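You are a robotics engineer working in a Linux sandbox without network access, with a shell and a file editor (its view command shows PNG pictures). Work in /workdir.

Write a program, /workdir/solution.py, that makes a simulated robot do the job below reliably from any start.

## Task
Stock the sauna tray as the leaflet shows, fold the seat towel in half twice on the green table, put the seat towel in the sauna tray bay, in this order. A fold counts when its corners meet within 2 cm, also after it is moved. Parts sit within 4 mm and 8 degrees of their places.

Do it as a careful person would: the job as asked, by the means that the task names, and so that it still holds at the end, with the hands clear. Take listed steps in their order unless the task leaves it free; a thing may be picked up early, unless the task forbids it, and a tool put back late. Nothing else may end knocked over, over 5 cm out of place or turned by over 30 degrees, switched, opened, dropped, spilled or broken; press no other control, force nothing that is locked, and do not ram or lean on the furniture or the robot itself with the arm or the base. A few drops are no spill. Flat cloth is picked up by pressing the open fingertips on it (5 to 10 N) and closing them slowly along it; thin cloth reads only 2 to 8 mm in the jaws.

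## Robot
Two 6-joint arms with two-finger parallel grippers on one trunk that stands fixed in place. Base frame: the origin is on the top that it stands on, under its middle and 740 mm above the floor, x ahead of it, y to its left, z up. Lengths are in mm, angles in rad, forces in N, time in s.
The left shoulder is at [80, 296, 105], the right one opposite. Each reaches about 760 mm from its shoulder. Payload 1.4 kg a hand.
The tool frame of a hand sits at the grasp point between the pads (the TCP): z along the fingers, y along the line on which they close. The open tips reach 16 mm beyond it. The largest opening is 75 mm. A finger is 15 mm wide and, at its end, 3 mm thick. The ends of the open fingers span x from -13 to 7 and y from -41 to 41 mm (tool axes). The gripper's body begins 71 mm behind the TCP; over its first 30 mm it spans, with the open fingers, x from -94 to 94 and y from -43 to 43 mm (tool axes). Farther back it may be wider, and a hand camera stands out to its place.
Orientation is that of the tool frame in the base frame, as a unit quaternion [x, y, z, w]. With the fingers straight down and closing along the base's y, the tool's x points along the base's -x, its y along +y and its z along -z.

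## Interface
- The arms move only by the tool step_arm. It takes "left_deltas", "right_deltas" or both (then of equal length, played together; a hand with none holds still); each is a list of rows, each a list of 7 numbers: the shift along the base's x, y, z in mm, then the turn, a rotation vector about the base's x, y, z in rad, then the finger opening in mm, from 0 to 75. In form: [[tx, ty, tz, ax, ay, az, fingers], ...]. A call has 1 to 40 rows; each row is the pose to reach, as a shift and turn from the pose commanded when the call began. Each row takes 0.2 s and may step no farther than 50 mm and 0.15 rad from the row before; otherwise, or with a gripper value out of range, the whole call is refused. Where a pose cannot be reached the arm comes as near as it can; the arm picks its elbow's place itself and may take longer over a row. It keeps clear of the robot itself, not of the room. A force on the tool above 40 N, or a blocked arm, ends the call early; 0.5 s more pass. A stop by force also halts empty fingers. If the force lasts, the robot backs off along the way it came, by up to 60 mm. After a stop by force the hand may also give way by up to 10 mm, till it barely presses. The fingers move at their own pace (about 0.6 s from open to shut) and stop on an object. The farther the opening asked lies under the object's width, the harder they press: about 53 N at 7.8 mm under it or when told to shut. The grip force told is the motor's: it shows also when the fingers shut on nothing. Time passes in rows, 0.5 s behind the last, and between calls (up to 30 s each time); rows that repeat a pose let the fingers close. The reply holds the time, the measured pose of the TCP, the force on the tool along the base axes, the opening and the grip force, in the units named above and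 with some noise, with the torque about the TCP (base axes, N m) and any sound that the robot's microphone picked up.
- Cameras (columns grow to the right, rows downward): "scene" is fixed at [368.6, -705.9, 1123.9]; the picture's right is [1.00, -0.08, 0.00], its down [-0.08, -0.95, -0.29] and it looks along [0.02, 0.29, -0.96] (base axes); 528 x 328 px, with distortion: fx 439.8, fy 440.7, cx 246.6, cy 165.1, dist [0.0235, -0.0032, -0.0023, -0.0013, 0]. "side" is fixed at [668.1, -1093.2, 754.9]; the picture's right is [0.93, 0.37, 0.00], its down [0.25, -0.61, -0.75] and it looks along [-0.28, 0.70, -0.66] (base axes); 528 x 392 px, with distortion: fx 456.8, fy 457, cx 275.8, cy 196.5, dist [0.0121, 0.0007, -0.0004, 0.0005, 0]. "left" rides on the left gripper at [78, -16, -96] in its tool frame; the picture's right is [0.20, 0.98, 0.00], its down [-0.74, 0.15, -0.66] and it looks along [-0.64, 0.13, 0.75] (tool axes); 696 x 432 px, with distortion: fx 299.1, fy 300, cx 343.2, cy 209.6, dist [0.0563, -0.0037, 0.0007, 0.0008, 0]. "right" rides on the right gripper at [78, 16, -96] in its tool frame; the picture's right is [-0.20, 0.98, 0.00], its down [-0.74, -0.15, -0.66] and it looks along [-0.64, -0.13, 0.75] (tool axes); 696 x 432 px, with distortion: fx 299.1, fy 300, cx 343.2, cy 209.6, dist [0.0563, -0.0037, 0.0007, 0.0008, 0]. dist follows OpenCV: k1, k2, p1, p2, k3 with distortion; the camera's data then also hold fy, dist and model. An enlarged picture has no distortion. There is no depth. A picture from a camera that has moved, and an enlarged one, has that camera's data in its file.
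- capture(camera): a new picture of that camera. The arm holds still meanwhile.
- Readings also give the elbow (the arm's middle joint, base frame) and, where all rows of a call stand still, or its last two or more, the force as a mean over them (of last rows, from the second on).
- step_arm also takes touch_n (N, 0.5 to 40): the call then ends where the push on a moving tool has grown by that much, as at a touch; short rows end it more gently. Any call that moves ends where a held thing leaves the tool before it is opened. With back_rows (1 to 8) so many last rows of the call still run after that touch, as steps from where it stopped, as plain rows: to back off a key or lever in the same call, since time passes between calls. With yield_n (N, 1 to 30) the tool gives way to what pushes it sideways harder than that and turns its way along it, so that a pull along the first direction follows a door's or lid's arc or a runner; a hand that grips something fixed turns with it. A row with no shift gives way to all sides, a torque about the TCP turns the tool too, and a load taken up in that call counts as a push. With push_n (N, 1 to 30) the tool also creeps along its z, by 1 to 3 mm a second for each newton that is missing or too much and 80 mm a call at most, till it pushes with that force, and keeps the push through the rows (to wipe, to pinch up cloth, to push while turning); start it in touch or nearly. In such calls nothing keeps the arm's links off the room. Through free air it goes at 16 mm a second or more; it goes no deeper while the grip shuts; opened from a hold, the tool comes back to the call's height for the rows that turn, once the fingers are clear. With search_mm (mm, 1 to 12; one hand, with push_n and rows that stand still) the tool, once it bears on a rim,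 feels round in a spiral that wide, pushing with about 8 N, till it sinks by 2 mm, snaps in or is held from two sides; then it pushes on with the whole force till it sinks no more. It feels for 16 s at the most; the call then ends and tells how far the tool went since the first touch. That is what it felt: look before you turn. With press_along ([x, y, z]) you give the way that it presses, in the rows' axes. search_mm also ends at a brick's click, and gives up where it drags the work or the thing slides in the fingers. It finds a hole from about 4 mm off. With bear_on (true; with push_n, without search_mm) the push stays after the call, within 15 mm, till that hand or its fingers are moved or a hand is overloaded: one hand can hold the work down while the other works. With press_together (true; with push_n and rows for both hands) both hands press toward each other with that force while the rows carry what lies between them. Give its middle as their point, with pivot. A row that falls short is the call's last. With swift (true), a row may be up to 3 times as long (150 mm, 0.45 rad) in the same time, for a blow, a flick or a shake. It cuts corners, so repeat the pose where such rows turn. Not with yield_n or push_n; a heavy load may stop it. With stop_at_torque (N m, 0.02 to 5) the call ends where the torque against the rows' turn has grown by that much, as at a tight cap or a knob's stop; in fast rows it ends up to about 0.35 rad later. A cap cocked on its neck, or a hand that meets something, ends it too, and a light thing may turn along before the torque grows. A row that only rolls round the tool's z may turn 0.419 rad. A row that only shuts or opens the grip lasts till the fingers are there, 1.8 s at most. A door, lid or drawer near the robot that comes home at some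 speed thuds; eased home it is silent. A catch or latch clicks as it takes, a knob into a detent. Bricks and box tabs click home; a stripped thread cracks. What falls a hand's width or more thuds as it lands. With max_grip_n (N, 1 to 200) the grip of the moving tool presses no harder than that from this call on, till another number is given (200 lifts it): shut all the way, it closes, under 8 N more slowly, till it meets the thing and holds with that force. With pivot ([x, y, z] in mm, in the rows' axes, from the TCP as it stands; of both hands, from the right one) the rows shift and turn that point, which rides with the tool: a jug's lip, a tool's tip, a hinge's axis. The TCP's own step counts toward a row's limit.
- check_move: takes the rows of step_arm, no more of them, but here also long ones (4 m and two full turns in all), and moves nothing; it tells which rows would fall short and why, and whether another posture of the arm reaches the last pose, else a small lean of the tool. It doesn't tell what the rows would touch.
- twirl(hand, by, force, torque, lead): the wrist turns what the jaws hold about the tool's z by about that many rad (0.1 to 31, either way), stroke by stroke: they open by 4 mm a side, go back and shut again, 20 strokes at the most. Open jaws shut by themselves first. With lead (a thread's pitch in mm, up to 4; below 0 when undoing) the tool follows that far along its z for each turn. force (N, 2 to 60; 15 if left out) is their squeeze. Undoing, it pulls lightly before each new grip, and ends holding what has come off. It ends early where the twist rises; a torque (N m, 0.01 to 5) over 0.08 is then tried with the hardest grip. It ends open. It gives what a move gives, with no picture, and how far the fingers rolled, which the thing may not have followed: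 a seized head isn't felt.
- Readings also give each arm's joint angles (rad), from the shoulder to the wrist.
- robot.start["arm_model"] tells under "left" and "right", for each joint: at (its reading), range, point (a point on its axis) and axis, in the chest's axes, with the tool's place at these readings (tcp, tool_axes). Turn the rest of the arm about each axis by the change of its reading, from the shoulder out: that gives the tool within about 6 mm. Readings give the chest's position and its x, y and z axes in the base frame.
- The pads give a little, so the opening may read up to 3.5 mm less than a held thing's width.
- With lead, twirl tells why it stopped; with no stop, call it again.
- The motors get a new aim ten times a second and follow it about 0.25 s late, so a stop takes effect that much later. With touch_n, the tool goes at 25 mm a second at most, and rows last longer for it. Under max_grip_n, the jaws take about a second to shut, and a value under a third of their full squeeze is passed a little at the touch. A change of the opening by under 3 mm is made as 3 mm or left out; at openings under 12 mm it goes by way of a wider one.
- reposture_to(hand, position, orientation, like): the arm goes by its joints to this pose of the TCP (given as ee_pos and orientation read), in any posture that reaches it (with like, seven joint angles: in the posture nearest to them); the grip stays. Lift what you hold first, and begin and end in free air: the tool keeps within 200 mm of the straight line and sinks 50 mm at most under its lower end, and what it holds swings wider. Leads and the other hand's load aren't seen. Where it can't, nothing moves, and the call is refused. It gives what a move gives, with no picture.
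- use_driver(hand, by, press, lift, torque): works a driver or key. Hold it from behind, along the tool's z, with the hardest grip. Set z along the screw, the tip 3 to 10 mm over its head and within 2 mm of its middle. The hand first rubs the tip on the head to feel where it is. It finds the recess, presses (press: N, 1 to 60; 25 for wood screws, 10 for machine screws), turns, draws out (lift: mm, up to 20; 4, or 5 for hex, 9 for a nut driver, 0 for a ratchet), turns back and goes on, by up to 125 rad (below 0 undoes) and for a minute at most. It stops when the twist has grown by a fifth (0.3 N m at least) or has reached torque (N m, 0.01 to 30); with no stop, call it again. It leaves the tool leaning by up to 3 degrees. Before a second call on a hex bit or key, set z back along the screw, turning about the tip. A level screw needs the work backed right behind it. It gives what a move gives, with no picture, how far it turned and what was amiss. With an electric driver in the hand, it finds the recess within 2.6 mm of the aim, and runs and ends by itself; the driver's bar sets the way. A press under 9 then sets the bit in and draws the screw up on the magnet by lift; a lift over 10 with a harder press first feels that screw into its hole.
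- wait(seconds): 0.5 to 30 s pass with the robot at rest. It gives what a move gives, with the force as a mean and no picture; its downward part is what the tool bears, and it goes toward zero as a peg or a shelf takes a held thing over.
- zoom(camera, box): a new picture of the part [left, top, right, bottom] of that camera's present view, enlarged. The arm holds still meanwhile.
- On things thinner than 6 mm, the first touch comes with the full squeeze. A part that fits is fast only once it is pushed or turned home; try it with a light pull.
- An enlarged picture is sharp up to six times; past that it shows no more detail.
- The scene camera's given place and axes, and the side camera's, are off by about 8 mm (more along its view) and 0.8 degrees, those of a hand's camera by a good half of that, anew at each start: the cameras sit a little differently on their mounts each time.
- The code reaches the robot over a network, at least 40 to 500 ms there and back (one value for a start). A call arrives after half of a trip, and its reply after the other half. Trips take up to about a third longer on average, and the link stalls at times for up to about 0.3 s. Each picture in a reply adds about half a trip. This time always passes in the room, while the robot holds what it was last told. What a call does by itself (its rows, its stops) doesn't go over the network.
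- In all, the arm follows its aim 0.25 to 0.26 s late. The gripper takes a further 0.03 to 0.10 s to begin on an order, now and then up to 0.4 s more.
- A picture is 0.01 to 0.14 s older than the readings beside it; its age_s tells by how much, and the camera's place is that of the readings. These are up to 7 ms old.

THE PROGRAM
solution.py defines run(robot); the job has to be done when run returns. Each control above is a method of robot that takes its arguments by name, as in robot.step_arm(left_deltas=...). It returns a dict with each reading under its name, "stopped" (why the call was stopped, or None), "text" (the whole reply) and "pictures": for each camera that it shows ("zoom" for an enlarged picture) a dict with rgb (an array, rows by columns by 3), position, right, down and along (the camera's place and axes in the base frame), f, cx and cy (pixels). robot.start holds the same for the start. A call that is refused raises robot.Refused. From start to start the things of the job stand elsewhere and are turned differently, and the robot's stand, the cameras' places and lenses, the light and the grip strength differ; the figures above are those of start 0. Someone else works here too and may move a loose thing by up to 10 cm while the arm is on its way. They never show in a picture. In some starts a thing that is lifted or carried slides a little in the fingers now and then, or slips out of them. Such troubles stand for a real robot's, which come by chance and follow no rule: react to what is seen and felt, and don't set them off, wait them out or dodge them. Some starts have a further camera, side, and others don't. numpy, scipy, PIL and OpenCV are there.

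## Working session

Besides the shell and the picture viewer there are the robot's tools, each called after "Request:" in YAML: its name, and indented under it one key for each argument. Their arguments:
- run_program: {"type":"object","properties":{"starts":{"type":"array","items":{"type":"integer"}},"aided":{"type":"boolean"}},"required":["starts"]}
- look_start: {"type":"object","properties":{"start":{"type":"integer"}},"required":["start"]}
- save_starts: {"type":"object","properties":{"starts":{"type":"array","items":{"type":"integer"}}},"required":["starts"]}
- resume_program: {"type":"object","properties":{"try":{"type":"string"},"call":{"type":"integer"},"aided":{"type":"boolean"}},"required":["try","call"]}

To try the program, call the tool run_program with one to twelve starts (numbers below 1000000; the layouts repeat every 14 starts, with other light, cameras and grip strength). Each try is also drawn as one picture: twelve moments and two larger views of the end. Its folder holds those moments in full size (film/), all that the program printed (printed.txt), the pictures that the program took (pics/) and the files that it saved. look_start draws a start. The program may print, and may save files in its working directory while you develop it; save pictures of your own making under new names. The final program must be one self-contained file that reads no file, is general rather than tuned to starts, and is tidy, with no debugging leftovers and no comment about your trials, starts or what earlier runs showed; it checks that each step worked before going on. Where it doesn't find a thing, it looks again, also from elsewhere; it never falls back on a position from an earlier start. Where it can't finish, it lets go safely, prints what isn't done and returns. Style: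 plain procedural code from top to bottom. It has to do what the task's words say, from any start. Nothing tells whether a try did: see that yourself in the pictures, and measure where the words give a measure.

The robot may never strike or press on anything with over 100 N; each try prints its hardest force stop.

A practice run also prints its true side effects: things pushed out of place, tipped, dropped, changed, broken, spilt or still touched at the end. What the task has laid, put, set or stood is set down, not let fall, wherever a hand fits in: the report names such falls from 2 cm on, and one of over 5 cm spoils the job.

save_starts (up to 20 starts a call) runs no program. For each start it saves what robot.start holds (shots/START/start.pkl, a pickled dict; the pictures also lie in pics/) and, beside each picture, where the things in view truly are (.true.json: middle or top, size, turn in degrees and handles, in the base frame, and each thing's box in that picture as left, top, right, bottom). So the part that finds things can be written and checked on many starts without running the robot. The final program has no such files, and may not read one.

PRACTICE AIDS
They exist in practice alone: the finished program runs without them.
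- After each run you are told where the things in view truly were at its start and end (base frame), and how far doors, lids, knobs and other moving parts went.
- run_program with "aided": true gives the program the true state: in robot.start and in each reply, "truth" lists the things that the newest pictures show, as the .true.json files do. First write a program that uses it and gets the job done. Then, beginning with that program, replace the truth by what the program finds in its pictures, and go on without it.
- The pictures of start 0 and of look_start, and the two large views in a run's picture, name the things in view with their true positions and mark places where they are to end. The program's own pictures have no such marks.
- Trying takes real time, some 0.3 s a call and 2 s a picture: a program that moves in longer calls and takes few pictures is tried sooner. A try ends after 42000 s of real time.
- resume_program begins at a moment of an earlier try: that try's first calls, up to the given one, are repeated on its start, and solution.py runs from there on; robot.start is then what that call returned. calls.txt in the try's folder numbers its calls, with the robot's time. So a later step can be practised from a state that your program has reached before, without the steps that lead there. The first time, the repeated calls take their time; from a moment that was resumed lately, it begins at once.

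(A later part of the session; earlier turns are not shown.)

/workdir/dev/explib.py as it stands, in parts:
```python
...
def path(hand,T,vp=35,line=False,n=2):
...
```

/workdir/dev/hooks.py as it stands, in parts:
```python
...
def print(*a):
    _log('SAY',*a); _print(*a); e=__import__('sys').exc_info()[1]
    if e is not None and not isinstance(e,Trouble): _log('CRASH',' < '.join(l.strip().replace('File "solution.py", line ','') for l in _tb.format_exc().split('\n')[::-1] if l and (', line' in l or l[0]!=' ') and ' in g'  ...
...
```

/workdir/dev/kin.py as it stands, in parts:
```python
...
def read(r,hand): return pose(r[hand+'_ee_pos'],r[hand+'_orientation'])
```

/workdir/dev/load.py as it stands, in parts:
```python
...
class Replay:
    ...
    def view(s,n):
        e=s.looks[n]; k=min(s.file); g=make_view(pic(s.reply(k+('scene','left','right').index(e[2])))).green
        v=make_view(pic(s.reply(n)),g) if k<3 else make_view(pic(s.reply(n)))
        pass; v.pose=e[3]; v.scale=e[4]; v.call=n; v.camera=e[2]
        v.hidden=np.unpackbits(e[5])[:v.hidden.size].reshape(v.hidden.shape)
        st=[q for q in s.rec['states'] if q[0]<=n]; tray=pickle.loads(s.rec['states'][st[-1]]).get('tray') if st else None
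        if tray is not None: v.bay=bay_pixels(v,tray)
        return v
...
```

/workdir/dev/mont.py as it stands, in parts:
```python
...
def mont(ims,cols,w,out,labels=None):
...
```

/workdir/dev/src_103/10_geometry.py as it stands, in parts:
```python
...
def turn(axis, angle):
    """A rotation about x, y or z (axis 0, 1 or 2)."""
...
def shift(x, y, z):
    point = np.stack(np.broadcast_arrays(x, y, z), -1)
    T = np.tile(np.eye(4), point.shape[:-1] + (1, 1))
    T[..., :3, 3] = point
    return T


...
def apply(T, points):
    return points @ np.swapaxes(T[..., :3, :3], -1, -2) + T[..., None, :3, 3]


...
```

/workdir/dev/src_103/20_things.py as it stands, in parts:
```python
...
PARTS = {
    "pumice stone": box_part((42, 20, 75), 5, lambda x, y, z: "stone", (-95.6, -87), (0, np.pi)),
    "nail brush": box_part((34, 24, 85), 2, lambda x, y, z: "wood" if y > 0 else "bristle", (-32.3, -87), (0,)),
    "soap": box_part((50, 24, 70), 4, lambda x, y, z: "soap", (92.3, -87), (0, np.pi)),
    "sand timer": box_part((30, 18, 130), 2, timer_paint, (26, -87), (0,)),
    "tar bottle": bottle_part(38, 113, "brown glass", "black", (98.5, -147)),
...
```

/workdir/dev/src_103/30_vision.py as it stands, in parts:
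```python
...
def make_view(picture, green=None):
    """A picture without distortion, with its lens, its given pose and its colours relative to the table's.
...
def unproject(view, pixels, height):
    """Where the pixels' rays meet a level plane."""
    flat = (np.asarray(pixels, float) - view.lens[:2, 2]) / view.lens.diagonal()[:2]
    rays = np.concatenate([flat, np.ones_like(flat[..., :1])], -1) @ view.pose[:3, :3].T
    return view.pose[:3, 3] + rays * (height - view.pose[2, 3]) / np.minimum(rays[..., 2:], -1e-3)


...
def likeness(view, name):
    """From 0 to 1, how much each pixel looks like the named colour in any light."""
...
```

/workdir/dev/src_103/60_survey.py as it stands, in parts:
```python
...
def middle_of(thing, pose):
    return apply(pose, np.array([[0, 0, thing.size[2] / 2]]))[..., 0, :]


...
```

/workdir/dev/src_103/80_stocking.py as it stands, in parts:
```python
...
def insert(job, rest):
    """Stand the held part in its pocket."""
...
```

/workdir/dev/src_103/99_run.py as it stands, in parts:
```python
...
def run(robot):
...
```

View /workdir/tmp/m.png

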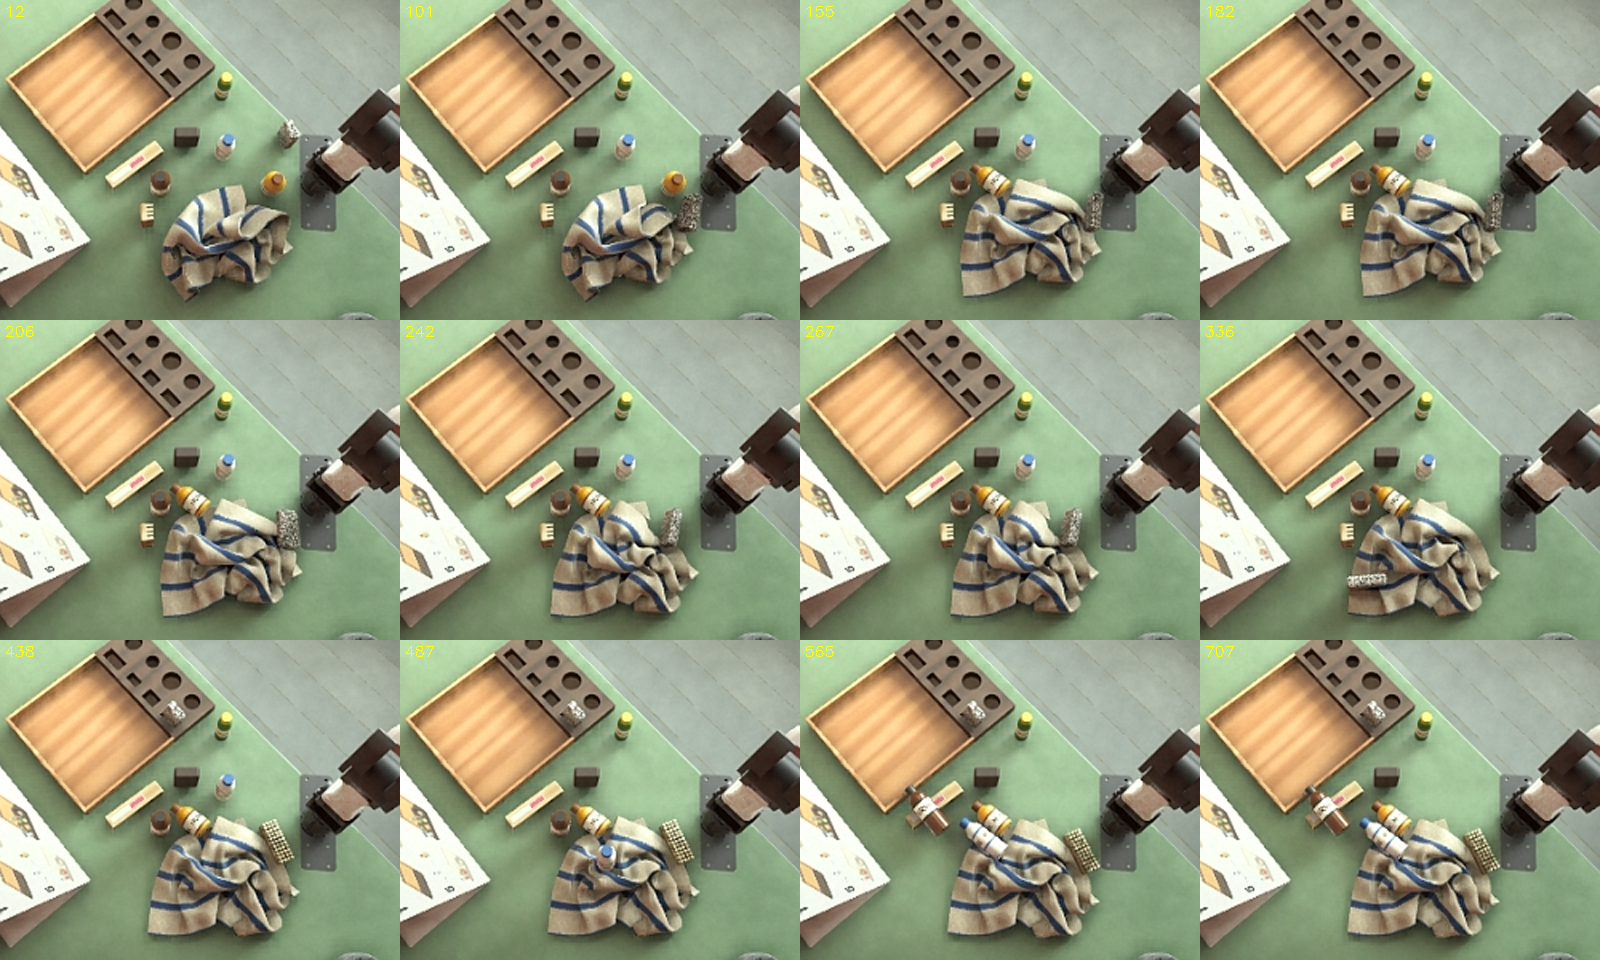

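```bash
cd /workdir && cat dev/src/60_survey.py
```

```text
# ---------------------------------------------------------------- finding things

PARKED = {"right": np.array([-2.3, -0.2, 1.4, 1.0, 1.57, 0.0]), "left": np.array([0.75, -0.85, 1.8, 1.3, 1.57, 0.0])}
HEADINGS = np.arange(24) * np.pi / 12


def level(pose):
    """The pose set upright on the table."""
    return shift(pose[0, 3], pose[1, 3], 0) @ turn(2, heading(pose[:3, 0]))


def middle_of(thing, pose):
    return apply(pose, np.array([[0, 0, thing.size[2] / 2]]))[..., 0, :]


def around(thing, pose, margin):
    """The corners of a box that encloses the thing with a margin."""
    return apply(pose, grid([-1, 1], [-1, 1], [-1, 1]) * (thing.size / 2 + margin) + [0, 0, thing.size[2] / 2])


def resting_doubt(thing, pose, sideways, yaw):
    return doubt_about(pose, shift(*middle_of(thing, pose)), (sideways, sideways, 0.8), (0.006, 0.006, yaw))


def distinct(thing, poses, scores, spacing, count):
    """The best few of the poses that differ from one another by the spacing or more."""
    poses, chosen = poses[np.argsort(-scores)], []
    while len(poses) and len(chosen) < count:
        chosen.append(poses[0])
        poses = poses[norm(around(thing, poses, 0) - around(thing, poses[0], 0), axis=2).max(1) > spacing]
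    return chosen


def merit(found):
    return found.colour + found.share


def hide_parts(job, view, behind=None):
    """Mask the known parts, or only those that stand nearer to the camera than the given pose."""
    covered = SimpleNamespace(**vars(view))
    covered.hidden = view.hidden.copy()
    for name, pose in job.poses.items():
        if behind is None or norm((pose - view.pose)[:2, 3]) < norm((behind - view.pose)[:2, 3]) - 1:
            for piece in PARTS[name].pieces:
                hide(covered, apply(pose, piece))
    return covered


def find_tray(job):
    """The tray's pose as the scene camera sees it. Its parallel edges are easily confused, so the fit is begun from many sides."""
    view = look(job, "scene")
    centre = unproject(view, cv2.minMaxLoc(cv2.GaussianBlur(likeness(view, "tray"), (0, 0), 20))[3], 0)
    x, y, yaw = grid(np.arange(-75, 76, 15), np.arange(-75, 76, 15), HEADINGS).T
    poses = shift(centre[0] + x, centre[1] + y, 0) @ turn(2, yaw)
    pose = poses[colour_scores(view, TRAY, poses, 3).argmax()]
    view = hide_parts(job, look(job, "scene", around(TRAY, pose, 40)))
    doubt = doubt_about(pose, view.pose, 6, 0.012) + resting_doubt(TRAY, pose, 12, 0.08)
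    best = locate(view, TRAY, pose, doubt).pose
    for turns, scale in enumerate((0.5, 0.4, 0.3)):
        starts = best @ to_pose(scale * np.roll(DRAWS[:20], turns, 1) @ np.linalg.cholesky(doubt).T)
        best, _, share = max((fit_edges(view, TRAY, start, pose, doubt, 4) for start in starts), key=lambda fit: fit[2])
    if share < 0.55:
        raise Trouble("the tray is not to be seen")
    return best


def note_room(job, view):
    """Add what the view shows of the table's top and of the wall at its edge."""
    green = cv2.morphologyEx(np.uint8((likeness(view, "table") > 0.6) & (view.hidden == 0)), cv2.MORPH_OPEN, np.ones((7, 7)))
    wall = cv2.morphologyEx(np.uint8(likeness(view, "wall") > 0.7) & np.uint8(view.colour[..., 0] > 0.68), cv2.MORPH_OPEN, np.ones((3, 3)))
    pixels = np.argwhere(green - cv2.erode(green, None))[:, ::-1]
    points = unproject(view, pixels, 0)[:, :2]
    close = (norm(points, axis=1) < 1300) & (norm(points - view.pose[:2, 3], axis=1) < 2.5 * view.pose[2, 3])
    walled = cv2.dilate(wall, np.ones((15, 15)))[pixels[:, 1], pixels[:, 0]] > 0
    job.table = cv2.convexHull(np.vstack([job.table, points[close]]).astype(np.float32))[:, 0]
    job.wall_foot = np.vstack([job.wall_foot, points[close & walled & (norm(points, axis=1) < 850)]])
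    if len(job.wall_foot) > 30:
        foot = np.unique(np.round(job.wall_foot / 5), axis=0) * 5
        a, b = foot[np.random.default_rng(0).integers(len(foot), size=(2, 200))]
        across = unit(b - a + 0.1)[:, ::-1] * [1, -1]
        near = abs(foot @ across.T - (a * across).sum(1)) < 10
        dx, dy, x, y = cv2.fitLine(np.float32(foot[near[:, near.sum(0).argmax()]]), cv2.DIST_L2, 0, 0.01, 0.01)[:, 0]
        along = np.array([dx, dy]) * np.sign(dx * y - dy * x)
        job.fixtures["wall"] = solid(shift(x, y, -100) @ turn(2, heading(along)) @ shift(0, 200, 0), (4000, 400, 2000))


def on_table(job, points):
    """How far inside the table's known top the points lie."""
    outward = unit(np.roll(job.table, -1, 0) - job.table)[:, ::-1] * [1, -1]
    return ((job.table * outward).sum(1) - points[..., :2] @ outward.T).min(-1)


def find_leaflet(job, view):
    x, y, yaw = grid(np.arange(-200, 1100, 30), np.arange(-900, 900, 30), HEADINGS).T
    poses = shift(x, y, 0) @ turn(2, yaw) @ turn(0, LEAFLET_LEAN)
    white = sample(cv2.blur(likeness(view, "paper"), (25, 25)), project(view, middle_of(LEAFLET, poses))[:, None])[:, 0]
    facing = (unit(poses[:, :2, 3] - job.tray[:2, 3]) * unit(poses[:, :2, 1])).sum(1)
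    poses = poses[(white > 0.3) & (on_table(job, middle_of(LEAFLET, poses)) > 0) & (facing > 0.3)]
    found = max((locate(view, LEAFLET, pose, resting_doubt(LEAFLET, pose, 15, 0.1))
                 for pose in distinct(LEAFLET, poses, colour_scores(view, LEAFLET, poses, 2), 60, 4)), key=merit, default=None)
    if not found or found.colour < 0.3:
        raise Trouble("the leaflet is not to be seen")
    job.leaflet = found.pose
    job.fixtures["leaflet"] = solid(found.pose @ shift(0, 40, -30), LEAFLET.size + [0, 80, 30])


def stances(part):
    """The ways in which a part can stand or lie with its middle over the origin."""
    lying = [turn(0, np.pi / 2) @ turn(2, k * np.pi / 2) for k in range(1 if part.round else 4 // len(part.turns))]
    poses = [turn(2, HEADINGS[:24 // len(part.turns)])]
    for T in lying:
        poses.append(shift(0, 0, abs(T[2, :3]) @ part.size / 2) @ turn(2, HEADINGS) @ T @ shift(0, 0, -part.size[2] / 2))
    return np.vstack(poses)


def candidates(job, view, name, places):
    """Likely poses of a part at some of these places, and their scores; upright ones on open table are favoured."""
    part = PARTS[name]
    places = np.c_[places[:, :2], ground(job, places)]
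    others = [part_solid(other, pose) for other, pose in job.poses.items() if other != name] + list(job.fixtures.values())
    places = places[distance(np.c_[places + [0, 0, 9], np.zeros(len(places))][:, None], others) > 8]
    alike = np.max([shaded_likeness(view, list(COLOURS)[int(i)]) for i in set(part.skin[:, 7])], 0) * (1 - view.hidden)
    poses = (shift(*places.T)[:, None] @ stances(part)).reshape(-1, 4, 4)
    poses = poses[sample(cv2.blur(alike, (3, 3)), project(view, middle_of(part, poses))[:, None])[:, 0] > 0.4]
    poses = poses[np.argsort(-colour_scores(view, part, poses, 8))[:1200]]
    openness = cv2.blur(np.float32(view.bare | view.bay), (int(min(130 * view.scale, 200)),) * 2)
    favour = 0.3 * sample(openness, project(view, middle_of(part, poses))[:, None])[:, 0] + 0.05 * (poses[:, 2, 2] > 0.5)
    return poses, colour_scores(view, part, poses) + favour


def places_round(point, reach, step):
    offsets = np.arange(-reach, reach + 1, step)
    return grid(point[0] + offsets, point[1] + offsets, [0])


def find_near(job, view, name, point, reach):
    """The best sighting of a part, in any of its stances, within reach of a point, or None."""
    part = PARTS[name]
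    poses, scores = candidates(job, view, name, places_round(point, reach, 4 if reach < 30 else 8))
    sightings, stance = [], np.round(poses[:, 2, :3]) @ [1, 2, 3]
    for each in set(stance[scores > scores.max(initial=0) - 0.25]):
        for pose in distinct(part, poses[stance == each], scores[stance == each], 12, 3):
            sightings.append(locate(view, part, pose, resting_doubt(part, pose, 3, 0.12)))
    return max(sightings, key=merit, default=None)


def standing(job, part, found):
    """A sighting's merit; less on the block, whose pockets look like parts, and less where it cuts into a known part."""
    skin = np.c_[apply(found.pose, part.skin[:, :3]), np.zeros(len(part.skin))]
    clash = distance(skin, [part_solid(*known) for known in job.poses.items()]) < -5
    return merit(found) - 0.2 * (ground(job, middle_of(part, found.pose)) > TRAY_FLOOR) - 0.2 * clash


def glimpses(job, views, name):
    """The few poses of a part that are most worth a closer look. Each view comes with the places that it shows."""
    part, sightings = PARTS[name], []
    poses, scores = map(np.concatenate, zip(*[candidates(job, view, name, spots) for view, spots in views]))
    for pose in distinct(part, poses, scores, 0.7 * part.size[2], 24):
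        view = min(views, key=lambda each: norm(each[1] - middle_of(part, pose), axis=1).min())[0]
        sightings.append(locate(hide_parts(job, view, pose), part, pose, resting_doubt(part, pose, 5, 0.15)))
    for view, _ in views:
        view.likeness.clear()
    scores = np.array([standing(job, part, found) - 0.006 * rank for rank, found in enumerate(sightings)])
    return distinct(part, np.array([found.pose for found in sightings]), scores, 1.2 * part.size[2], min((scores > 0.55).sum(), 3))


def find_parts(job, camera, least=1.03):
    """Look all over the table for the parts whose places are not known; a sighting with less than the least merit may be kept as a hint."""
    places = places_round((400, -200), 650, 8)
    places = places[(on_table(job, places) > 0) & (norm(places - arm_foot("right"), axis=1) < 720)]
    whole = hide_parts(job, look(job, camera))
    eye = whole.pose[:3, 3]
    places = places[norm(places - eye, axis=1) < 2.2 * eye[2]]
    pixels = project(whole, places[:, None] + [[0, 0, 20], [0, 0, 40]])
    busy = sample(likeness(whole, "table") + whole.hidden, pixels, 1).min(1) < 0.3
    busy &= distance(np.c_[places + [0, 0, 20], np.zeros(len(places))][:, None], list(job.fixtures.values())) > 0
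    tile_size = whole.size / (4.5 if camera == "scene" else 2)
    tiles, views = np.floor(pixels[:, 0] / tile_size), []
    for tile in np.unique(tiles[busy], axis=0):
        if (tiles[busy] == tile).all(1).sum() > 3:
            spots, rays = places[(tiles == tile).all(1)], unproject(whole, (tile + grid([-0.3, 1.3], [-0.3, 1.3])) * tile_size, 20) - eye
            view = look(job, camera, eye + unit(rays) * norm(spots.mean(0) - eye))
            hide(view, around(LEAFLET, job.leaflet, 5))
            views.append((view, spots))
    for name in reversed(PARTS):
        part, best, best_score = PARTS[name], None, 0
        for glimpse in [] if name in job.poses or not views else glimpses(job, views, name):
            close = hide_parts(job, look(job, camera, around(part, glimpse, 30)), glimpse)
            found = find_near(job, close, name, middle_of(part, glimpse), 16)
            if found and standing(job, part, found) > best_score:
                best, best_score = found.pose, standing(job, part, found)
            if best_score > 1.28:
                break
        if best_score > least:
            job.poses[name] = best
        elif best_score > 0.72:
            job.hints.append(middle_of(part, best))


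def cloth_pixels(view, usable, scale):
    """The pixels that are clearly neither table nor shadow, grown to the sharpest edge round them."""
    red, blue, light = cv2.split(view.colour)
    table = view.bare
    nearby = cv2.blur(np.float32(np.dstack([light * table * usable, table * usable])), (int(60 * scale) + 9,) * 2)
    light = light - np.minimum(nearby[..., 0] / (nearby[..., 1] + 0.02), 0)
    warmth = red + blue + 0.3 * np.minimum(light, 0)
    shadow = (warmth < 0.1) & (blue - red < 0.2) & (light < -0.3)
    cloth = ~table & (view.rgb.min(2) < 235) & ((warmth > 0.2) & (light > -0.4) | (blue - red > 0.28))
    seeds = np.int32(cv2.erode(np.uint8(table | shadow | ~usable), None) + 2 * cv2.erode(np.uint8(cloth & usable), None))
    labels = cv2.watershed(np.uint8(np.clip(view.colour * [200, 200, 90] + [90, 90, 160], 0, 255)), seeds)
    return (labels != 1) & usable


def towel_mask(job, view):
    """The pixels of the towel, the patch on the table that has the most beige and blue in it; and those where it could be hidden."""
    view, scale = hide_parts(job, view), view.lens[0, 0] / view.pose[2, 3]
    hide(view, around(TRAY, job.tray, 3))
    hide(view, np.vstack([around(LEAFLET, job.leaflet, 11) * [1, 1, upright] for upright in (0, 1)]))
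    hide(view, grid([-65, 65], [-65, 65], [0, 115]))
    for hand in SIDE:
        hide(view, arm_foot(hand) * [1, 1, 0] + grid([-42, 42], [-108, 108], [0, 12]))
    ground = unproject(view, np.dstack(np.meshgrid(*map(np.arange, view.size)))[::4, ::4], 0)
    usable = (cv2.resize(np.float32(on_table(job, ground)), view.hidden.shape[::-1]) > 0) & (view.hidden == 0)
    labels = patches(cloth_pixels(view, usable, scale), 2 * int(1.5 * scale) + 3)
    red, blue, light = view.colour[labels > 0].T
    beige = np.bincount(labels[labels > 0], (abs(red - blue - 0.22) < 0.2) | (light > 0.45), 1)
    stripes = np.bincount(labels[labels > 0], np.clip((blue - red) / 0.3, 0, 1) * ((light < 0.3) | (blue - red > 0.25)), 1)
    likely = np.flatnonzero(beige * stripes > (20 * scale) ** 4)
    if len(likely) == 0:
        raise Trouble("the towel is not to be seen")
    disc = cv2.getStructuringElement(cv2.MORPH_ELLIPSE, (2 * int(12 * scale) + 1,) * 2)
    adjoining = labels[cv2.distanceTransform(np.uint8(labels != (beige * stripes).argmax()), cv2.DIST_L2, 3) < 10 * scale]
    cloth = cv2.morphologyEx(np.uint8(np.isin(labels, np.intersect1d(likely, adjoining))), cv2.MORPH_CLOSE, disc)
    return cv2.fillPoly(cloth, cv2.findContours(cloth, cv2.RETR_EXTERNAL, cv2.CHAIN_APPROX_NONE)[0], 1), np.uint8(~usable)


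def view_towel(job):
    """The scene camera's view, enlarged on the towel."""
    view = look(job, "scene")
    points = unproject(view, np.argwhere(towel_mask(job, view)[0])[:, ::-1], 0)
    return look(job, "scene", grid(*zip(points.min(0) - [50, 50, 0], points.max(0) + [50, 50, 0])))


def find_towel(job):
    """The towel as a solid."""
    view = view_towel(job)
    (x, y), size, degrees = cv2.minAreaRect(np.float32(unproject(view, np.argwhere(towel_mask(job, view)[0])[:, ::-1], 20)[:, :2]))
    return solid(shift(x, y, 0) @ turn(2, np.radians(degrees)), (size[0] - 15, size[1] - 15, 50), min(size) / 2 - 8)


def find_mount(job, hand):
    """Learn how a hand's camera sits on its mount from where it sees the open fingers."""
    set_fingers(job, hand, 75)
    view = make_view(job.robot.capture(camera=hand)["pictures"][hand])
    view.pose, tool = job.arms[hand].mount, np.eye(4)
    doubt = doubt_about(tool, view.pose, (4, 4, 9), 0.008)
    seen, _, share = fit_edges(view, FINGERS, match_edges(view, FINGERS, tool, np.linalg.cholesky(doubt)), tool, doubt, 4)
    if share < 0.6:
        raise Trouble(f"the {hand} camera does not show its fingers")
    job.arms[hand].mount = inv(seen) @ view.pose


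def fit_arm(job, sightings):
    """Fit the right arm's errors, and the tray's place, to the hand camera's sightings of the tray."""
    q, seen, weights = (np.array(column) for column in zip(*sightings))
    arm, spread = job.arms["right"], np.r_[ERROR_SPREAD, 15, 15, 0.015]

    def misfit(x):
        arm.errors, (dx, dy, yaw) = np.split(x * spread, [15])
        tray = job.tray @ shift(dx, dy, 0) @ turn(2, yaw)
        off = (weights @ to_vector(inv(tray) @ true_links(job, "right", q)[3] @ mount(job, "right") @ seen)[..., None])[..., 0]
        return np.r_[(off / (1 + (off ** 2).sum(1, keepdims=True) / 20) ** 0.25).ravel(), x]

    result = least_squares(misfit, np.zeros(18))
    good = norm(misfit(result.x)[:-18].reshape(-1, 6), axis=1) < 5.5
    dx, dy, yaw = (result.x * spread)[15:]
    return job.tray @ shift(dx, dy, 0) @ turn(2, yaw), good.sum()


def tour(job, hand, postures, count):
    """Stop in turn at so many of the postures, as unlike each other as can be."""
    chosen = [nearest(postures, joints_now(job, hand))]
    while len(chosen) < count:
        chosen.append(postures[norm(postures[:, None] - chosen, axis=2).min(1).argmax()])
    while chosen:
        travel(job, hand, chosen.pop(norm(chosen - joints_now(job, hand), axis=1).argmin()), 75)
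        yield joints_now(job, hand)


def calibrate(job):
    """Learn where the right hand truly is by looking at the tray from many sides. Gives the tray's pose that fits best."""
    sightings, tray, good = [], job.tray, 0
    for q in tour(job, "right", viewpoints(job, "right", apply(job.tray, np.array([[0, -50, 30]]))[0], 280, 420), 9):
        view = hide_parts(job, look(job, "right", around(TRAY, tray, 60)))
        found = locate(view, TRAY, tray, doubt_about(tray, view.pose, *((12, 0.055) if good < 4 else (6, 0.015))))
        if found.share > 0.55:
            doubt = 4 * inv(found.information + 1e-6 * np.eye(6)) + doubt_about(tray, view.pose, 0.7, 0.002)
            sightings.append((q, inv(view.pose) @ found.pose, inv(np.linalg.cholesky(doubt))))
            tray, good = fit_arm(job, sightings)
    if good < 5:
        raise Trouble("the right camera's views of the tray do not agree")
    return tray


def landmarks(view):
    """The rays, in the camera's frame, of the picture's distinctive points, and what each looks like."""
    free = 1 - cv2.dilate(view.hidden, np.ones((25, 25)))
    keys, looks = cv2.SIFT_create(contrastThreshold=0.015).detectAndCompute(np.uint8(view.rgb.mean(2)), free)
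    if len(keys) < 2:
        return np.zeros((2, 3)), np.zeros((2, 128))
    flat = (np.array([key.pt for key in keys]) - view.lens[:2, 2]) / view.lens.diagonal()[:2]
    return unit(np.c_[flat, np.ones(len(flat))]), np.sqrt(looks / looks.sum(1, keepdims=True))


def match_arms(job, shots):
    """Fit the left arm's errors so that rays to the same landmark meet. A shot is a hand, its joints and landmarks."""
    pairs = []
    for i, j in zip(*np.triu_indices(len(shots), 1)):
        (rays, looks), (other_rays, other_looks) = shots[i][2], shots[j][2]
        unlike = 2 - 2 * looks @ other_looks.T
        best, (first, second) = unlike.argmin(1), np.sort(unlike, 1)[:, :2].T
        sure = (first < 0.6 * second) & (unlike.argmin(0)[best] == np.arange(len(best)))
        pairs.append(np.c_[np.tile([i, j], (len(best), 1)), rays, other_rays[best]][sure])
    pairs, right = np.vstack(pairs), job.arms["right"].errors
    which, rays = pairs[:, :2].astype(int), pairs[:, 2:].reshape(-1, 2, 3, 1)

    def misses(x):
        job.arms["left"].errors, job.arms["right"].errors = x[:15] * ERROR_SPREAD, right + 0.15 * x[15:] * ERROR_SPREAD
        cameras = np.array([true_links(job, hand, q)[3] @ mount(job, hand) for hand, q, _ in shots])[which]
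        turned = (cameras[..., :3, :3] @ rays)[..., 0]
        normals = np.cross(unit(np.diff(cameras[..., :3, 3], axis=1)), turned)
        return (normals[:, 0] * turned[:, 1]).sum(1) / np.sqrt((normals ** 2).sum((1, 2)) + 1e-3)

    def misfit(x, scale):
        off = misses(x) / scale
        return np.r_[np.sign(off) * np.sqrt(np.log1p(off ** 2) / 2), x]

    x = np.zeros(30)
    for scale in (0.05, 0.015, 0.004):
        x = least_squares(misfit, x, args=(scale,), max_nfev=15).x
    across = np.array([hand for hand, *_ in shots])[which]
    agreeing = (abs(misses(x)) < 0.006)[across[:, 0] != across[:, 1]]
    return agreeing.sum() > max(80, 0.4 * len(agreeing))


def calibrate_left(job, point):
    """Learn where the left hand truly is from what both cameras see round a point."""
    shots = []
    for reach in (380, 450):
        for hand, count in (("right", 4), ("left", 7)):
            for q in tour(job, hand, viewpoints(job, hand, point, reach - 100, reach + 100, point[None]), count):
                shots.append((hand, q, landmarks(look(job, hand))))
            park(job, hand)
        if match_arms(job, shots):
            return
    raise Trouble("the two hand cameras do not agree")


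def shift_world(job, change):
    """Correct all that the scene camera has found by the same small move."""
    job.tray, job.leaflet, job.scene_pose = change @ [job.tray, job.leaflet, job.scene_pose]
    job.poses = {name: change @ pose for name, pose in job.poses.items()}
    job.table, job.wall_foot = (points @ change[:2, :2].T + change[:2, 3] for points in (job.table, job.wall_foot))
    for name, thing in dict(job.fixtures, towel=job.towel).items():
        if name in ("wall", "leaflet", "towel"):
            thing.inverse = np.float32(thing.inverse @ inv(change))


def survey(job):
    """Find tray, room and parts with the scene camera; the tray then serves to correct that camera's pose."""
    job.poses, job.arms["right"].errors = {}, np.zeros(15)
    seen = find_tray(job)
    job.tray = level(seen)
    job.scene_pose = job.tray @ inv(seen) @ job.scene_pose
    job.table, job.wall_foot = np.zeros((0, 2)), np.zeros((0, 2))
    view = look(job, "scene")
    note_room(job, view)
    find_leaflet(job, view)
    find_parts(job, "scene")
    job.towel = find_towel(job)


def begin(robot):
    job = SimpleNamespace(robot=robot, reading=robot.start, arms={}, cameras={}, poses={}, fixtures={}, stocked=[], barred=[],
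                          hints=[], shunned=[], load=None, tray=None, towel=None, folds=0, rng=np.random.default_rng(0))
    for camera in ("scene", *SIDE):
        job.cameras[camera] = make_view(robot.capture(camera=camera)["pictures"][camera])
    job.scene_pose = job.cameras["scene"].pose
    for hand in SIDE:
        given = inv(links(hand, joints_now(job, hand))[3]) @ job.cameras[hand].pose
        job.arms[hand] = SimpleNamespace(errors=np.zeros(15), mount=given, opening=75.0, sheets=1)
        job.fixtures[hand + " foot"] = solid(shift(*arm_foot(hand)[:2], 0), (72, 230, 68))
    job.fixtures.update(trunk=solid(np.eye(4), (120, 120, 110), 30), mast=solid(np.eye(4), (60, 60, 2000), 30))
    return job


def rise(job, hand):
    """Lift the hand straight out of the things on the table, tipping it forward to reach that high."""
    tool = tool_now(job, hand)
    outward = turn(2, heading(tool[:3, 3] - arm_foot(hand)))
    lifted = outward @ turn(1, -0.9) @ inv(outward) @ tool
    lifted[:3, 3] = tool[:3, 3] + [0, 0, 150]
    follow(job, {hand: straight(job, hand, lifted)})
```

```bash
cd /workdir && sed -n '/^def look/,$p' dev/src/40_arms.py; sed -n '/^def make_view/,/^def project/p' dev/src/30_vision.py | head -50; cat runs/103_start334/pics/042_zoom.json; echo; ls shots | tr '\n' ' '; cat > dev/mock2.py <<'E'
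import glob,os,json,pickle,cv2,numpy as np
class Mock:
    Refused=RuntimeError
    def __init__(s,run):
        s.dir='/workdir/runs/%s/pics/'%run
        s.files=sorted((f for f in glob.glob(s.dir+'*.png') if not os.path.basename(f).startswith('000')),key=lambda f:int(os.path.basename(f).split('_')[0])); s.i=0
        s.start=pickle.load(open('/workdir/shots/%d/start.pkl'%(int(run.split('start')[1])%14),'rb'))
    def seek(s,n): s.i=[k for k,f in enumerate(s.files) if int(os.path.basename(f).split('_')[0])>=n][0]
    def pic(s,kind):
        while not s.files[s.i].endswith(kind+'.png'): s.i+=1
        f=s.files[s.i]; s.i+=1; s.last=f
        return dict(json.load(open(f[:-3]+'json')),rgb=cv2.imread(f)[:,:,::-1].copy())
    def capture(s,camera): return dict(s.start,pictures={camera:s.pic(camera)})
    def zoom(s,camera,box): return dict(s.start,pictures={'zoom':s.pic('zoom')})
def load():
    g={}; exec(''.join(open(f).read() for f in sorted(glob.glob('/workdir/dev/src/*.py'))),g); return g
def surveyed(g,run):
    r=Mock(run); job=g['begin'](r); r.start=dict(r.start); r.start['right_joint angles']=np.insert(g['PARKED']['right'],2,0); job.reading=r.start
    g['survey'](job); return job
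E
cat > dev/t182.py <<'E'
import sys; sys.path.insert(0,'/workdir/dev')
from mock2 import *; from mont import mont
g=load(); globals().update(g)
ims=[]; tm=g['towel_mask']; cp=g['cloth_pixels']
def cp2(view,usable,scale):
    r=cp(view,usable,scale); im=view.rgb[:,:,::-1].copy(); im[r]=im[r]//2+np.uint8([0,0,127]); im[~usable]//=3; ims.append(im); return r
def tm2(job,view):
    m=tm(job,view); im=view.rgb[:,:,::-1].copy(); cv2.drawContours(im,cv2.findContours(m[0],0,1)[0],-1,(0,0,255),1); ims.append(im); print(job.robot.last); return m
g['towel_mask']=tm2; g['cloth_pixels']=cp2
job=surveyed(g,sys.argv[1])
print(inv(job.towel.inverse)[:3,3],job.towel.half,job.towel.radius)
for n,p in job.poses.items(): print(n,middle_of(PARTS[n],p).round(),p[2,2].round(1))
mont(ims,2,700,'/workdir/tmp/m.png')
E
python dev/t182.py 103_start334
```

```text
def look(job, camera, points=None):
    """A view from a camera, enlarged on the points if there are any, with its true pose and the robot masked out."""
    whole = job.cameras[camera]
    if points is None:
        view = make_view(job.robot.capture(camera=camera)["pictures"][camera], whole.green)
    else:
        whole.pose = job.scene_pose if camera == "scene" else tool_now(job, camera) @ mount(job, camera)
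        pixels = np.clip(project(whole, points), 0, whole.size)
        half = whole.size / 2 * np.clip((np.ptp(pixels, axis=0) / whole.size).max(), 1 / 6, 1)
        middle = np.clip((pixels.min(0) + pixels.max(0)) / 2, half, whole.size - half)
        box = np.clip(np.r_[middle - half, middle + half], 0, np.tile(whole.size, 2)).tolist()
        view = make_view(job.robot.zoom(camera=camera, box=box)["pictures"]["zoom"], whole.green)
    view.pose = job.scene_pose if camera == "scene" else tool_now(job, camera) @ mount(job, camera)
    if points is not None:
        view.scale = view.lens[0, 0] / norm(np.mean(points, 0) - view.pose[:3, 3])
    directions = unit(grid(*[(-1, 0, 1)] * 3))
    for hand in SIDE:
        pieces = body_now(job, hand)
        for balls in pieces[:5] if hand == camera else pieces:
            margin = 1.5 if hand == camera else 10
            hide(view, (balls[:, None, :3] + (balls[:, None, 3:] + margin) * directions).reshape(-1, 3))
    if job.tray is not None:
        view.bay = bay_pixels(view, job.tray)
    return view
def make_view(picture, green=None):
    """A picture without distortion, with its lens, its given pose and its colours relative to the table's.

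    The table's colour is looked for near the given green, or else among the greenest of the picture's dull greens.
    """
    lens = np.array([[picture["f"], 0, picture["cx"]], [0, picture.get("fy", picture["f"]), picture["cy"]], [0, 0, 1]])
    rgb, hidden = picture["rgb"].astype(np.float32), np.zeros(picture["rgb"].shape[:2], np.uint8)
    if "dist" in picture:
        maps = cv2.initUndistortRectifyMap(lens, np.array(picture["dist"], float), None, lens, hidden.shape[::-1], cv2.CV_32FC1)
        rgb = cv2.remap(rgb, *maps, cv2.INTER_LINEAR, borderMode=cv2.BORDER_REPLICATE)
        hidden = cv2.remap(hidden, *maps, cv2.INTER_NEAREST, borderValue=1)
    rgb = cv2.GaussianBlur(rgb, (0, 0), 0.7)
    pose = shift(*picture["position"])
    pose[:3, :3] = Rotation.from_matrix(np.array([picture["right"], picture["down"], picture["along"]]).T).as_matrix()
    log = np.log(rgb + 8)
    colour = np.dstack([log[..., 0] - log[..., 1], log[..., 2] - log[..., 1], log.mean(2)])
    samples = colour[::3, ::3]
    if green is None:
        green = np.quantile(samples[(norm(samples[..., :2] - [-0.1, -0.28], axis=2) < 0.18) & (samples[..., 2] > 3.6)], 0.1, axis=0)
    for reach in (0.13, 0.13, 0.08):
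        table = (norm(samples[..., :2] - green[:2], axis=2) < reach) & (samples[..., 2] > 3.6)
        green = np.median(samples[table], 0) if table.mean() > 0.02 else np.float32(green)
    return SimpleNamespace(rgb=rgb, lens=lens, pose=pose, green=green, colour=colour - green, size=np.array(rgb.shape[1::-1]),
                           hidden=hidden, bare=bare_table(rgb, colour - green), bay=hidden < 0, floor=-np.inf, likeness={},
                           scale=lens[0, 0] / (abs(pose[2, 3]) + 100))


def to_pixels(view, points):
    """Pixels of points that are given in the camera's frame."""
    return points[..., :2] / np.maximum(points[..., 2:], 1) * view.lens.diagonal()[:2] + view.lens[:2, 2]


def project(view, points):
{"position": [382.2, -19.2, 1119.0], "right": [-0.9971, -0.0761, 0.0], "down": [-0.0719, 0.9412, -0.3303], "along": [0.0251, -0.3293, -0.9439], "f": 525.7, "cx": 100.4, "cy": 250.7, "age_s": 0.081}
0 1 10 11 112 113 114 115 116 117 118 119 12 120 121 122 123 124 125 126 127 128 129 13 130 131 2 3 4 5 6 7 8 9 /workdir/runs/103_start334/pics/041_scene.png
/workdir/runs/103_start334/pics/042_zoom.png
[  23.468616 -939.98376    25.      ] [440.7595  344.94128  25.     ] 344.44128
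lotion bottle [ 265. -342.   51.] 1.0
honey bottle [ 165. -278.   40.] 1.0
birch bottle [ 272. -472.   49.] 1.0
tar bottle [ 390. -257.   56.] 1.0
sand timer [ 446. -301.    9.] 0.0
soap [ 344. -360.   35.] 1.0
nail brush [ 411. -193.   42.] 1.0
pumice stone [ 137. -381.   37.] 1.0
```

View /workdir/tmp/m.png

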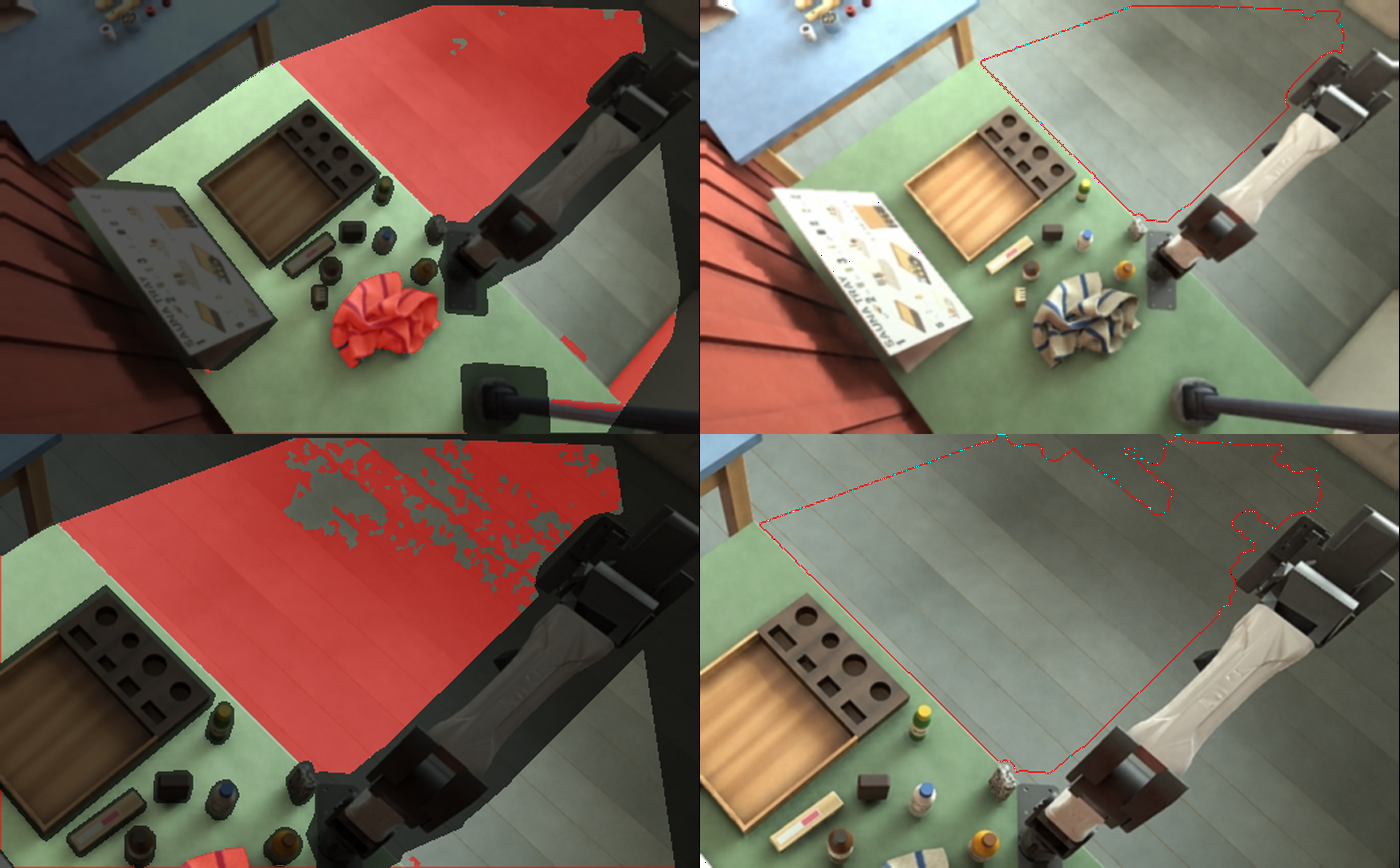

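```bash
cd /workdir && sed -n '1,/^def make_view/p' dev/src/30_vision.py; sed -n '/^def likeness/,/^def [a-z_]*(.*/{p}' dev/src/30_vision.py | head -30; grep -n '"table"' dev/src/*.py | cut -c1-170; cat > dev/t183.py <<'E'
import sys; sys.path.insert(0,'/workdir/dev')
from mock2 import *; from mont import mont
g=load(); globals().update(g)
r=Mock('103_start334'); v0=make_view(r.pic('scene')); r.seek(14); v=make_view(r.pic('scene'),v0.green); print(v0.green,v.green)
for n,(x,y) in dict(table=(250,290),table2=(130,110),shade=(150,282),shade2=(120,135),floor1=(350,40),floor2=(440,20),floor3=(420,220),floor4=(270,70),floor5=(480,190)).items(): print(n,v.colour[y-3:y+4,x-3:x+4].mean((0,1)).round(2),likeness(v,'table')[y,x].round(2))
L=likeness(v,'table')
mont([np.uint8(L*255),np.uint8(L>0.6)*255,np.uint8(np.clip(norm(v.colour[...,:2],axis=2)*1000,0,255)),np.uint8(v.bare)*255],2,600,'/workdir/tmp/m.png')
E
python dev/t183.py
```

```text
# ---------------------------------------------------------------- pictures

def patches(mask, size):
    """The mask's separate patches that are at least so many pixels wide, numbered from 1."""
    return cv2.connectedComponents(cv2.morphologyEx(np.uint8(mask), cv2.MORPH_OPEN, np.ones((size, size))), connectivity=4)[1]


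def bare_table(rgb, colour):
    """The pixels of the table: its green, and the glare or shade into which that fades without an edge."""
    red, blue, light = cv2.split(colour)
    shade = np.minimum(light, 0)
    green = (red + blue < 0.24 - 0.08 * shade) & (red < 0.12 - 0.08 * shade) & (rgb[..., 0] < 240)
    slopes = np.gradient(cv2.GaussianBlur(colour * np.float32([2, 2, 1]), (0, 0), 1.2), axis=(0, 1))
    labels = patches(norm(np.dstack(slopes), axis=2) < 0.03, 5)
    share = np.bincount(labels.ravel(), green.ravel()) / np.bincount(labels.ravel())
    return green | (labels > 0) & (share[labels] > 0.4)


def make_view(picture, green=None):
def likeness(view, name):
    """From 0 to 1, how much each pixel looks like the named colour in any light."""
    if name not in view.likeness:
        target = np.array(COLOURS[name], np.float32)
        spread = 0.07 + 0.22 * norm(target[:2] - GREY)
        off = (view.colour - target) / np.float32([spread, spread, 0.5])
        off[..., 2] *= np.where((off[..., 2] < 0) & (target[2] > 0.2), 0.7, 1)
        if norm(target[:2] - GREY) < 0.2:
            off[..., 0] *= np.where(off[..., 0] > 0, 0.5, 1)
        view.likeness[name] = 1 / (1 + ((off ** 2).sum(2) / 3) ** 2)
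        if name in ROUGH and view.scale > 0.7:
            view.likeness[name] *= 1 - 0.6 * abs(roughness(view) - ROUGH[name])
        if name in PALE:
            view.likeness[name] = np.maximum(view.likeness[name], np.float32(0.7) * (view.rgb[..., :2].min(2) > 243))
        if name != "tray":
            view.likeness[name][view.bay] *= 0.3
    return view.likeness[name]


def colour_scores(view, thing, poses, thinning=1):
dev/src/20_things.py:7:    "table": (0.0, 0.0, 0.0),
dev/src/60_survey.py:71:    green = cv2.morphologyEx(np.uint8((likeness(view, "table") > 0.6) & (view.hidden == 0)), cv2.MORPH_OPEN, np.ones((7, 7)))
dev/src/60_survey.py:177:    busy = sample(likeness(whole, "table") + whole.hidden, pixels, 1).min(1) < 0.3
dev/src/90_cloth.py:118:    bare = sample(cv2.blur(np.float32(likeness(view, "table") > 0.6) * (1 - view.hidden), (41, 41)), project(view, places)[:, None])[:, 0]
[-0.16364908 -0.26449156  4.915775  ] [-0.1625638  -0.26217937  4.9273553 ]
table [ 0.04 -0.04 -0.26] 0.97
table2 [-0.01  0.01  0.29] 0.99
shade [ 0.15 -0.02 -0.68] 0.5
shade2 [0.01 0.01 0.26] 0.99
floor1 [ 0.14  0.12 -0.13] 0.67
floor2 [ 0.16  0.12 -0.19] 0.57
floor3 [0.09 0.18 0.03] 0.6
floor4 [0.1  0.19 0.3 ] 0.5
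floor5 [ 0.12  0.13 -0.18] 0.7
```

View /workdir/tmp/m.png

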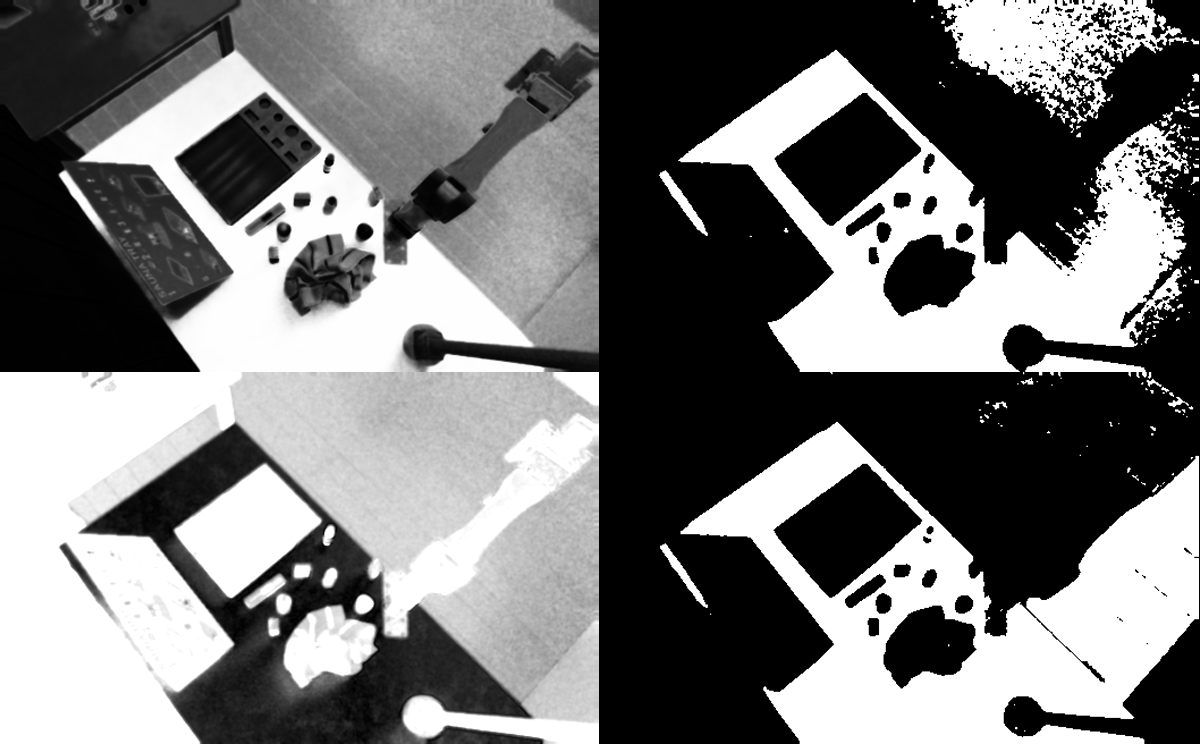

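```bash
cd /workdir && nproc && cat > dev/t184.py <<'E'
import sys; sys.path.insert(0,'/workdir/dev')
from mock2 import *
from multiprocessing import Pool
cv2.setNumThreads(1)
g=load(); globals().update(g)
F=inv(shift(375,-191,0)@turn(2,-np.pi/4))
def pic(f): return dict(json.load(open(f[:-3]+'json')),rgb=cv2.imread(f)[:,:,::-1].copy())
def one(d):
    out=[]
    fs=sorted(glob.glob(d+'/pics/*_scene.png'),key=lambda f:int(os.path.basename(f).split('_')[0]))
    if len(fs)<4 or not fs[1].endswith('001_scene.png'): return None
    v=make_view(pic(fs[3]),make_view(pic(fs[1])).green)
    s=v.colour[...,:2].sum(2)
    for lim in (9,0.2,0.16,0.12):
        m=cv2.morphologyEx(np.uint8((likeness(v,'table')>0.6)&(s<lim)),cv2.MORPH_OPEN,np.ones((7,7)))
        p=unproject(v,np.argwhere(m-cv2.erode(m,None))[:,::-1],0); p=p[(norm(p,axis=1)<1300)]; p=apply(F,p)[:,:2]
        out+=[cv2.contourArea(cv2.convexHull(np.float32(p)))/1e4,p[:,1].min()]
    P=apply(F,unproject(v,np.dstack(np.meshgrid(*map(np.arange,v.size))).reshape(-1,2),0)).reshape(*s.shape,3)
    fl=(P[...,1]<-400)&(likeness(v,'table')>0.2)
    return os.path.basename(d),out,np.quantile(cv2.blur(s,(7,7))[fl],0.01) if fl.sum()>50 else 9,np.quantile(cv2.blur(likeness(v,'table'),(7,7))[P[...,1]<-400],0.99)
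ds={d.split('start')[1]:d for d in sorted(glob.glob('/workdir/runs/*_start*')) if os.path.exists(d+'/pics/001_scene.png')}
with Pool(4) as p: R=[r for r in p.map(one,list(ds.values())) if r]
print(len(R))
for r in sorted(R,key=lambda r:r[2])[:10]: print(r[0],np.round(r[1]),'floor %.2f like %.2f'%r[2:])
print()
for r in sorted(R,key=lambda r:r[1][4]/r[1][0])[:14]: print(r[0],np.round(r[1]),'floor %.2f like %.2f'%r[2:])
E
OMP_NUM_THREADS=1 timeout 200 python dev/t184.py
```

```text
2
111
103_start334 [  153. -1334.    71.  -357.    70.  -355.    70.  -352.] floor 0.24 like 0.70
089_start312 [  89. -360.   89. -356.   88. -355.   87. -355.] floor 0.27 like 0.55
084_start180 [  75. -355.   74. -351.   74. -350.   74. -348.] floor 0.27 like 0.58
083_start179 [  73. -377.   72. -377.   72. -375.   71. -372.] floor 0.28 like 0.55
077_start162 [  82. -356.   82. -356.   81. -356.   81. -355.] floor 0.28 like 0.49
082_start171 [  71. -361.   70. -360.   70. -358.   69. -355.] floor 0.28 like 0.57
089_start308 [  82. -368.   82. -366.   82. -366.   81. -365.] floor 0.28 like 0.55
103_start330 [  83. -353.   82. -351.   82. -349.   81. -346.] floor 0.28 like 0.55
087_start210 [  78. -351.   78. -348.   78. -346.   77. -345.] floor 0.28 like 0.56
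085_start188 [  73. -364.   73. -363.   72. -362.   72. -360.] floor 0.28 like 0.47

103_start334 [  153. -1334.    71.  -357.    70.  -355.    70.  -352.] floor 0.24 like 0.70
070_start144 [  90. -382.   89. -373.   88. -370.   87. -367.] floor 0.30 like 0.54
085_start192 [  85. -370.   84. -367.   83. -364.   82. -363.] floor 0.30 like 0.51
082_start175 [  91. -363.   90. -360.   89. -356.   88. -353.] floor 0.29 like 0.53
100_start234 [  88. -354.   87. -348.   86. -344.   85. -342.] floor 0.30 like 0.45
077_start159 [  84. -377.   83. -366.   82. -363.   82. -359.] floor 0.30 like 0.51
070_start148 [  82. -372.   81. -358.   81. -356.   80. -354.] floor 0.29 like 0.55
084_start186 [  99. -358.   98. -354.   97. -352.   96. -351.] floor 0.30 like 0.46
101_start325 [  92. -362.   91. -359.   91. -356.   90. -352.] floor 0.31 like 0.46
089_start310 [  88. -367.   88. -364.   87. -363.   86. -360.] floor 0.30 like 0.44
101_start324 [  89. -357.   88. -353.   87. -352.   87. -350.] floor 0.31 like 0.46
070_start155 [  94. -354.   93. -353.   92. -351.   91. -350.] floor 0.30 like 0.46
086_start196 [  90. -361.   89. -356.   88. -354.   87. -352.] floor 0.29 like 0.46
100_start227 [  88. -351.   88. -349.   87. -347.   86. -345.] floor 0.30 like 0.46
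```

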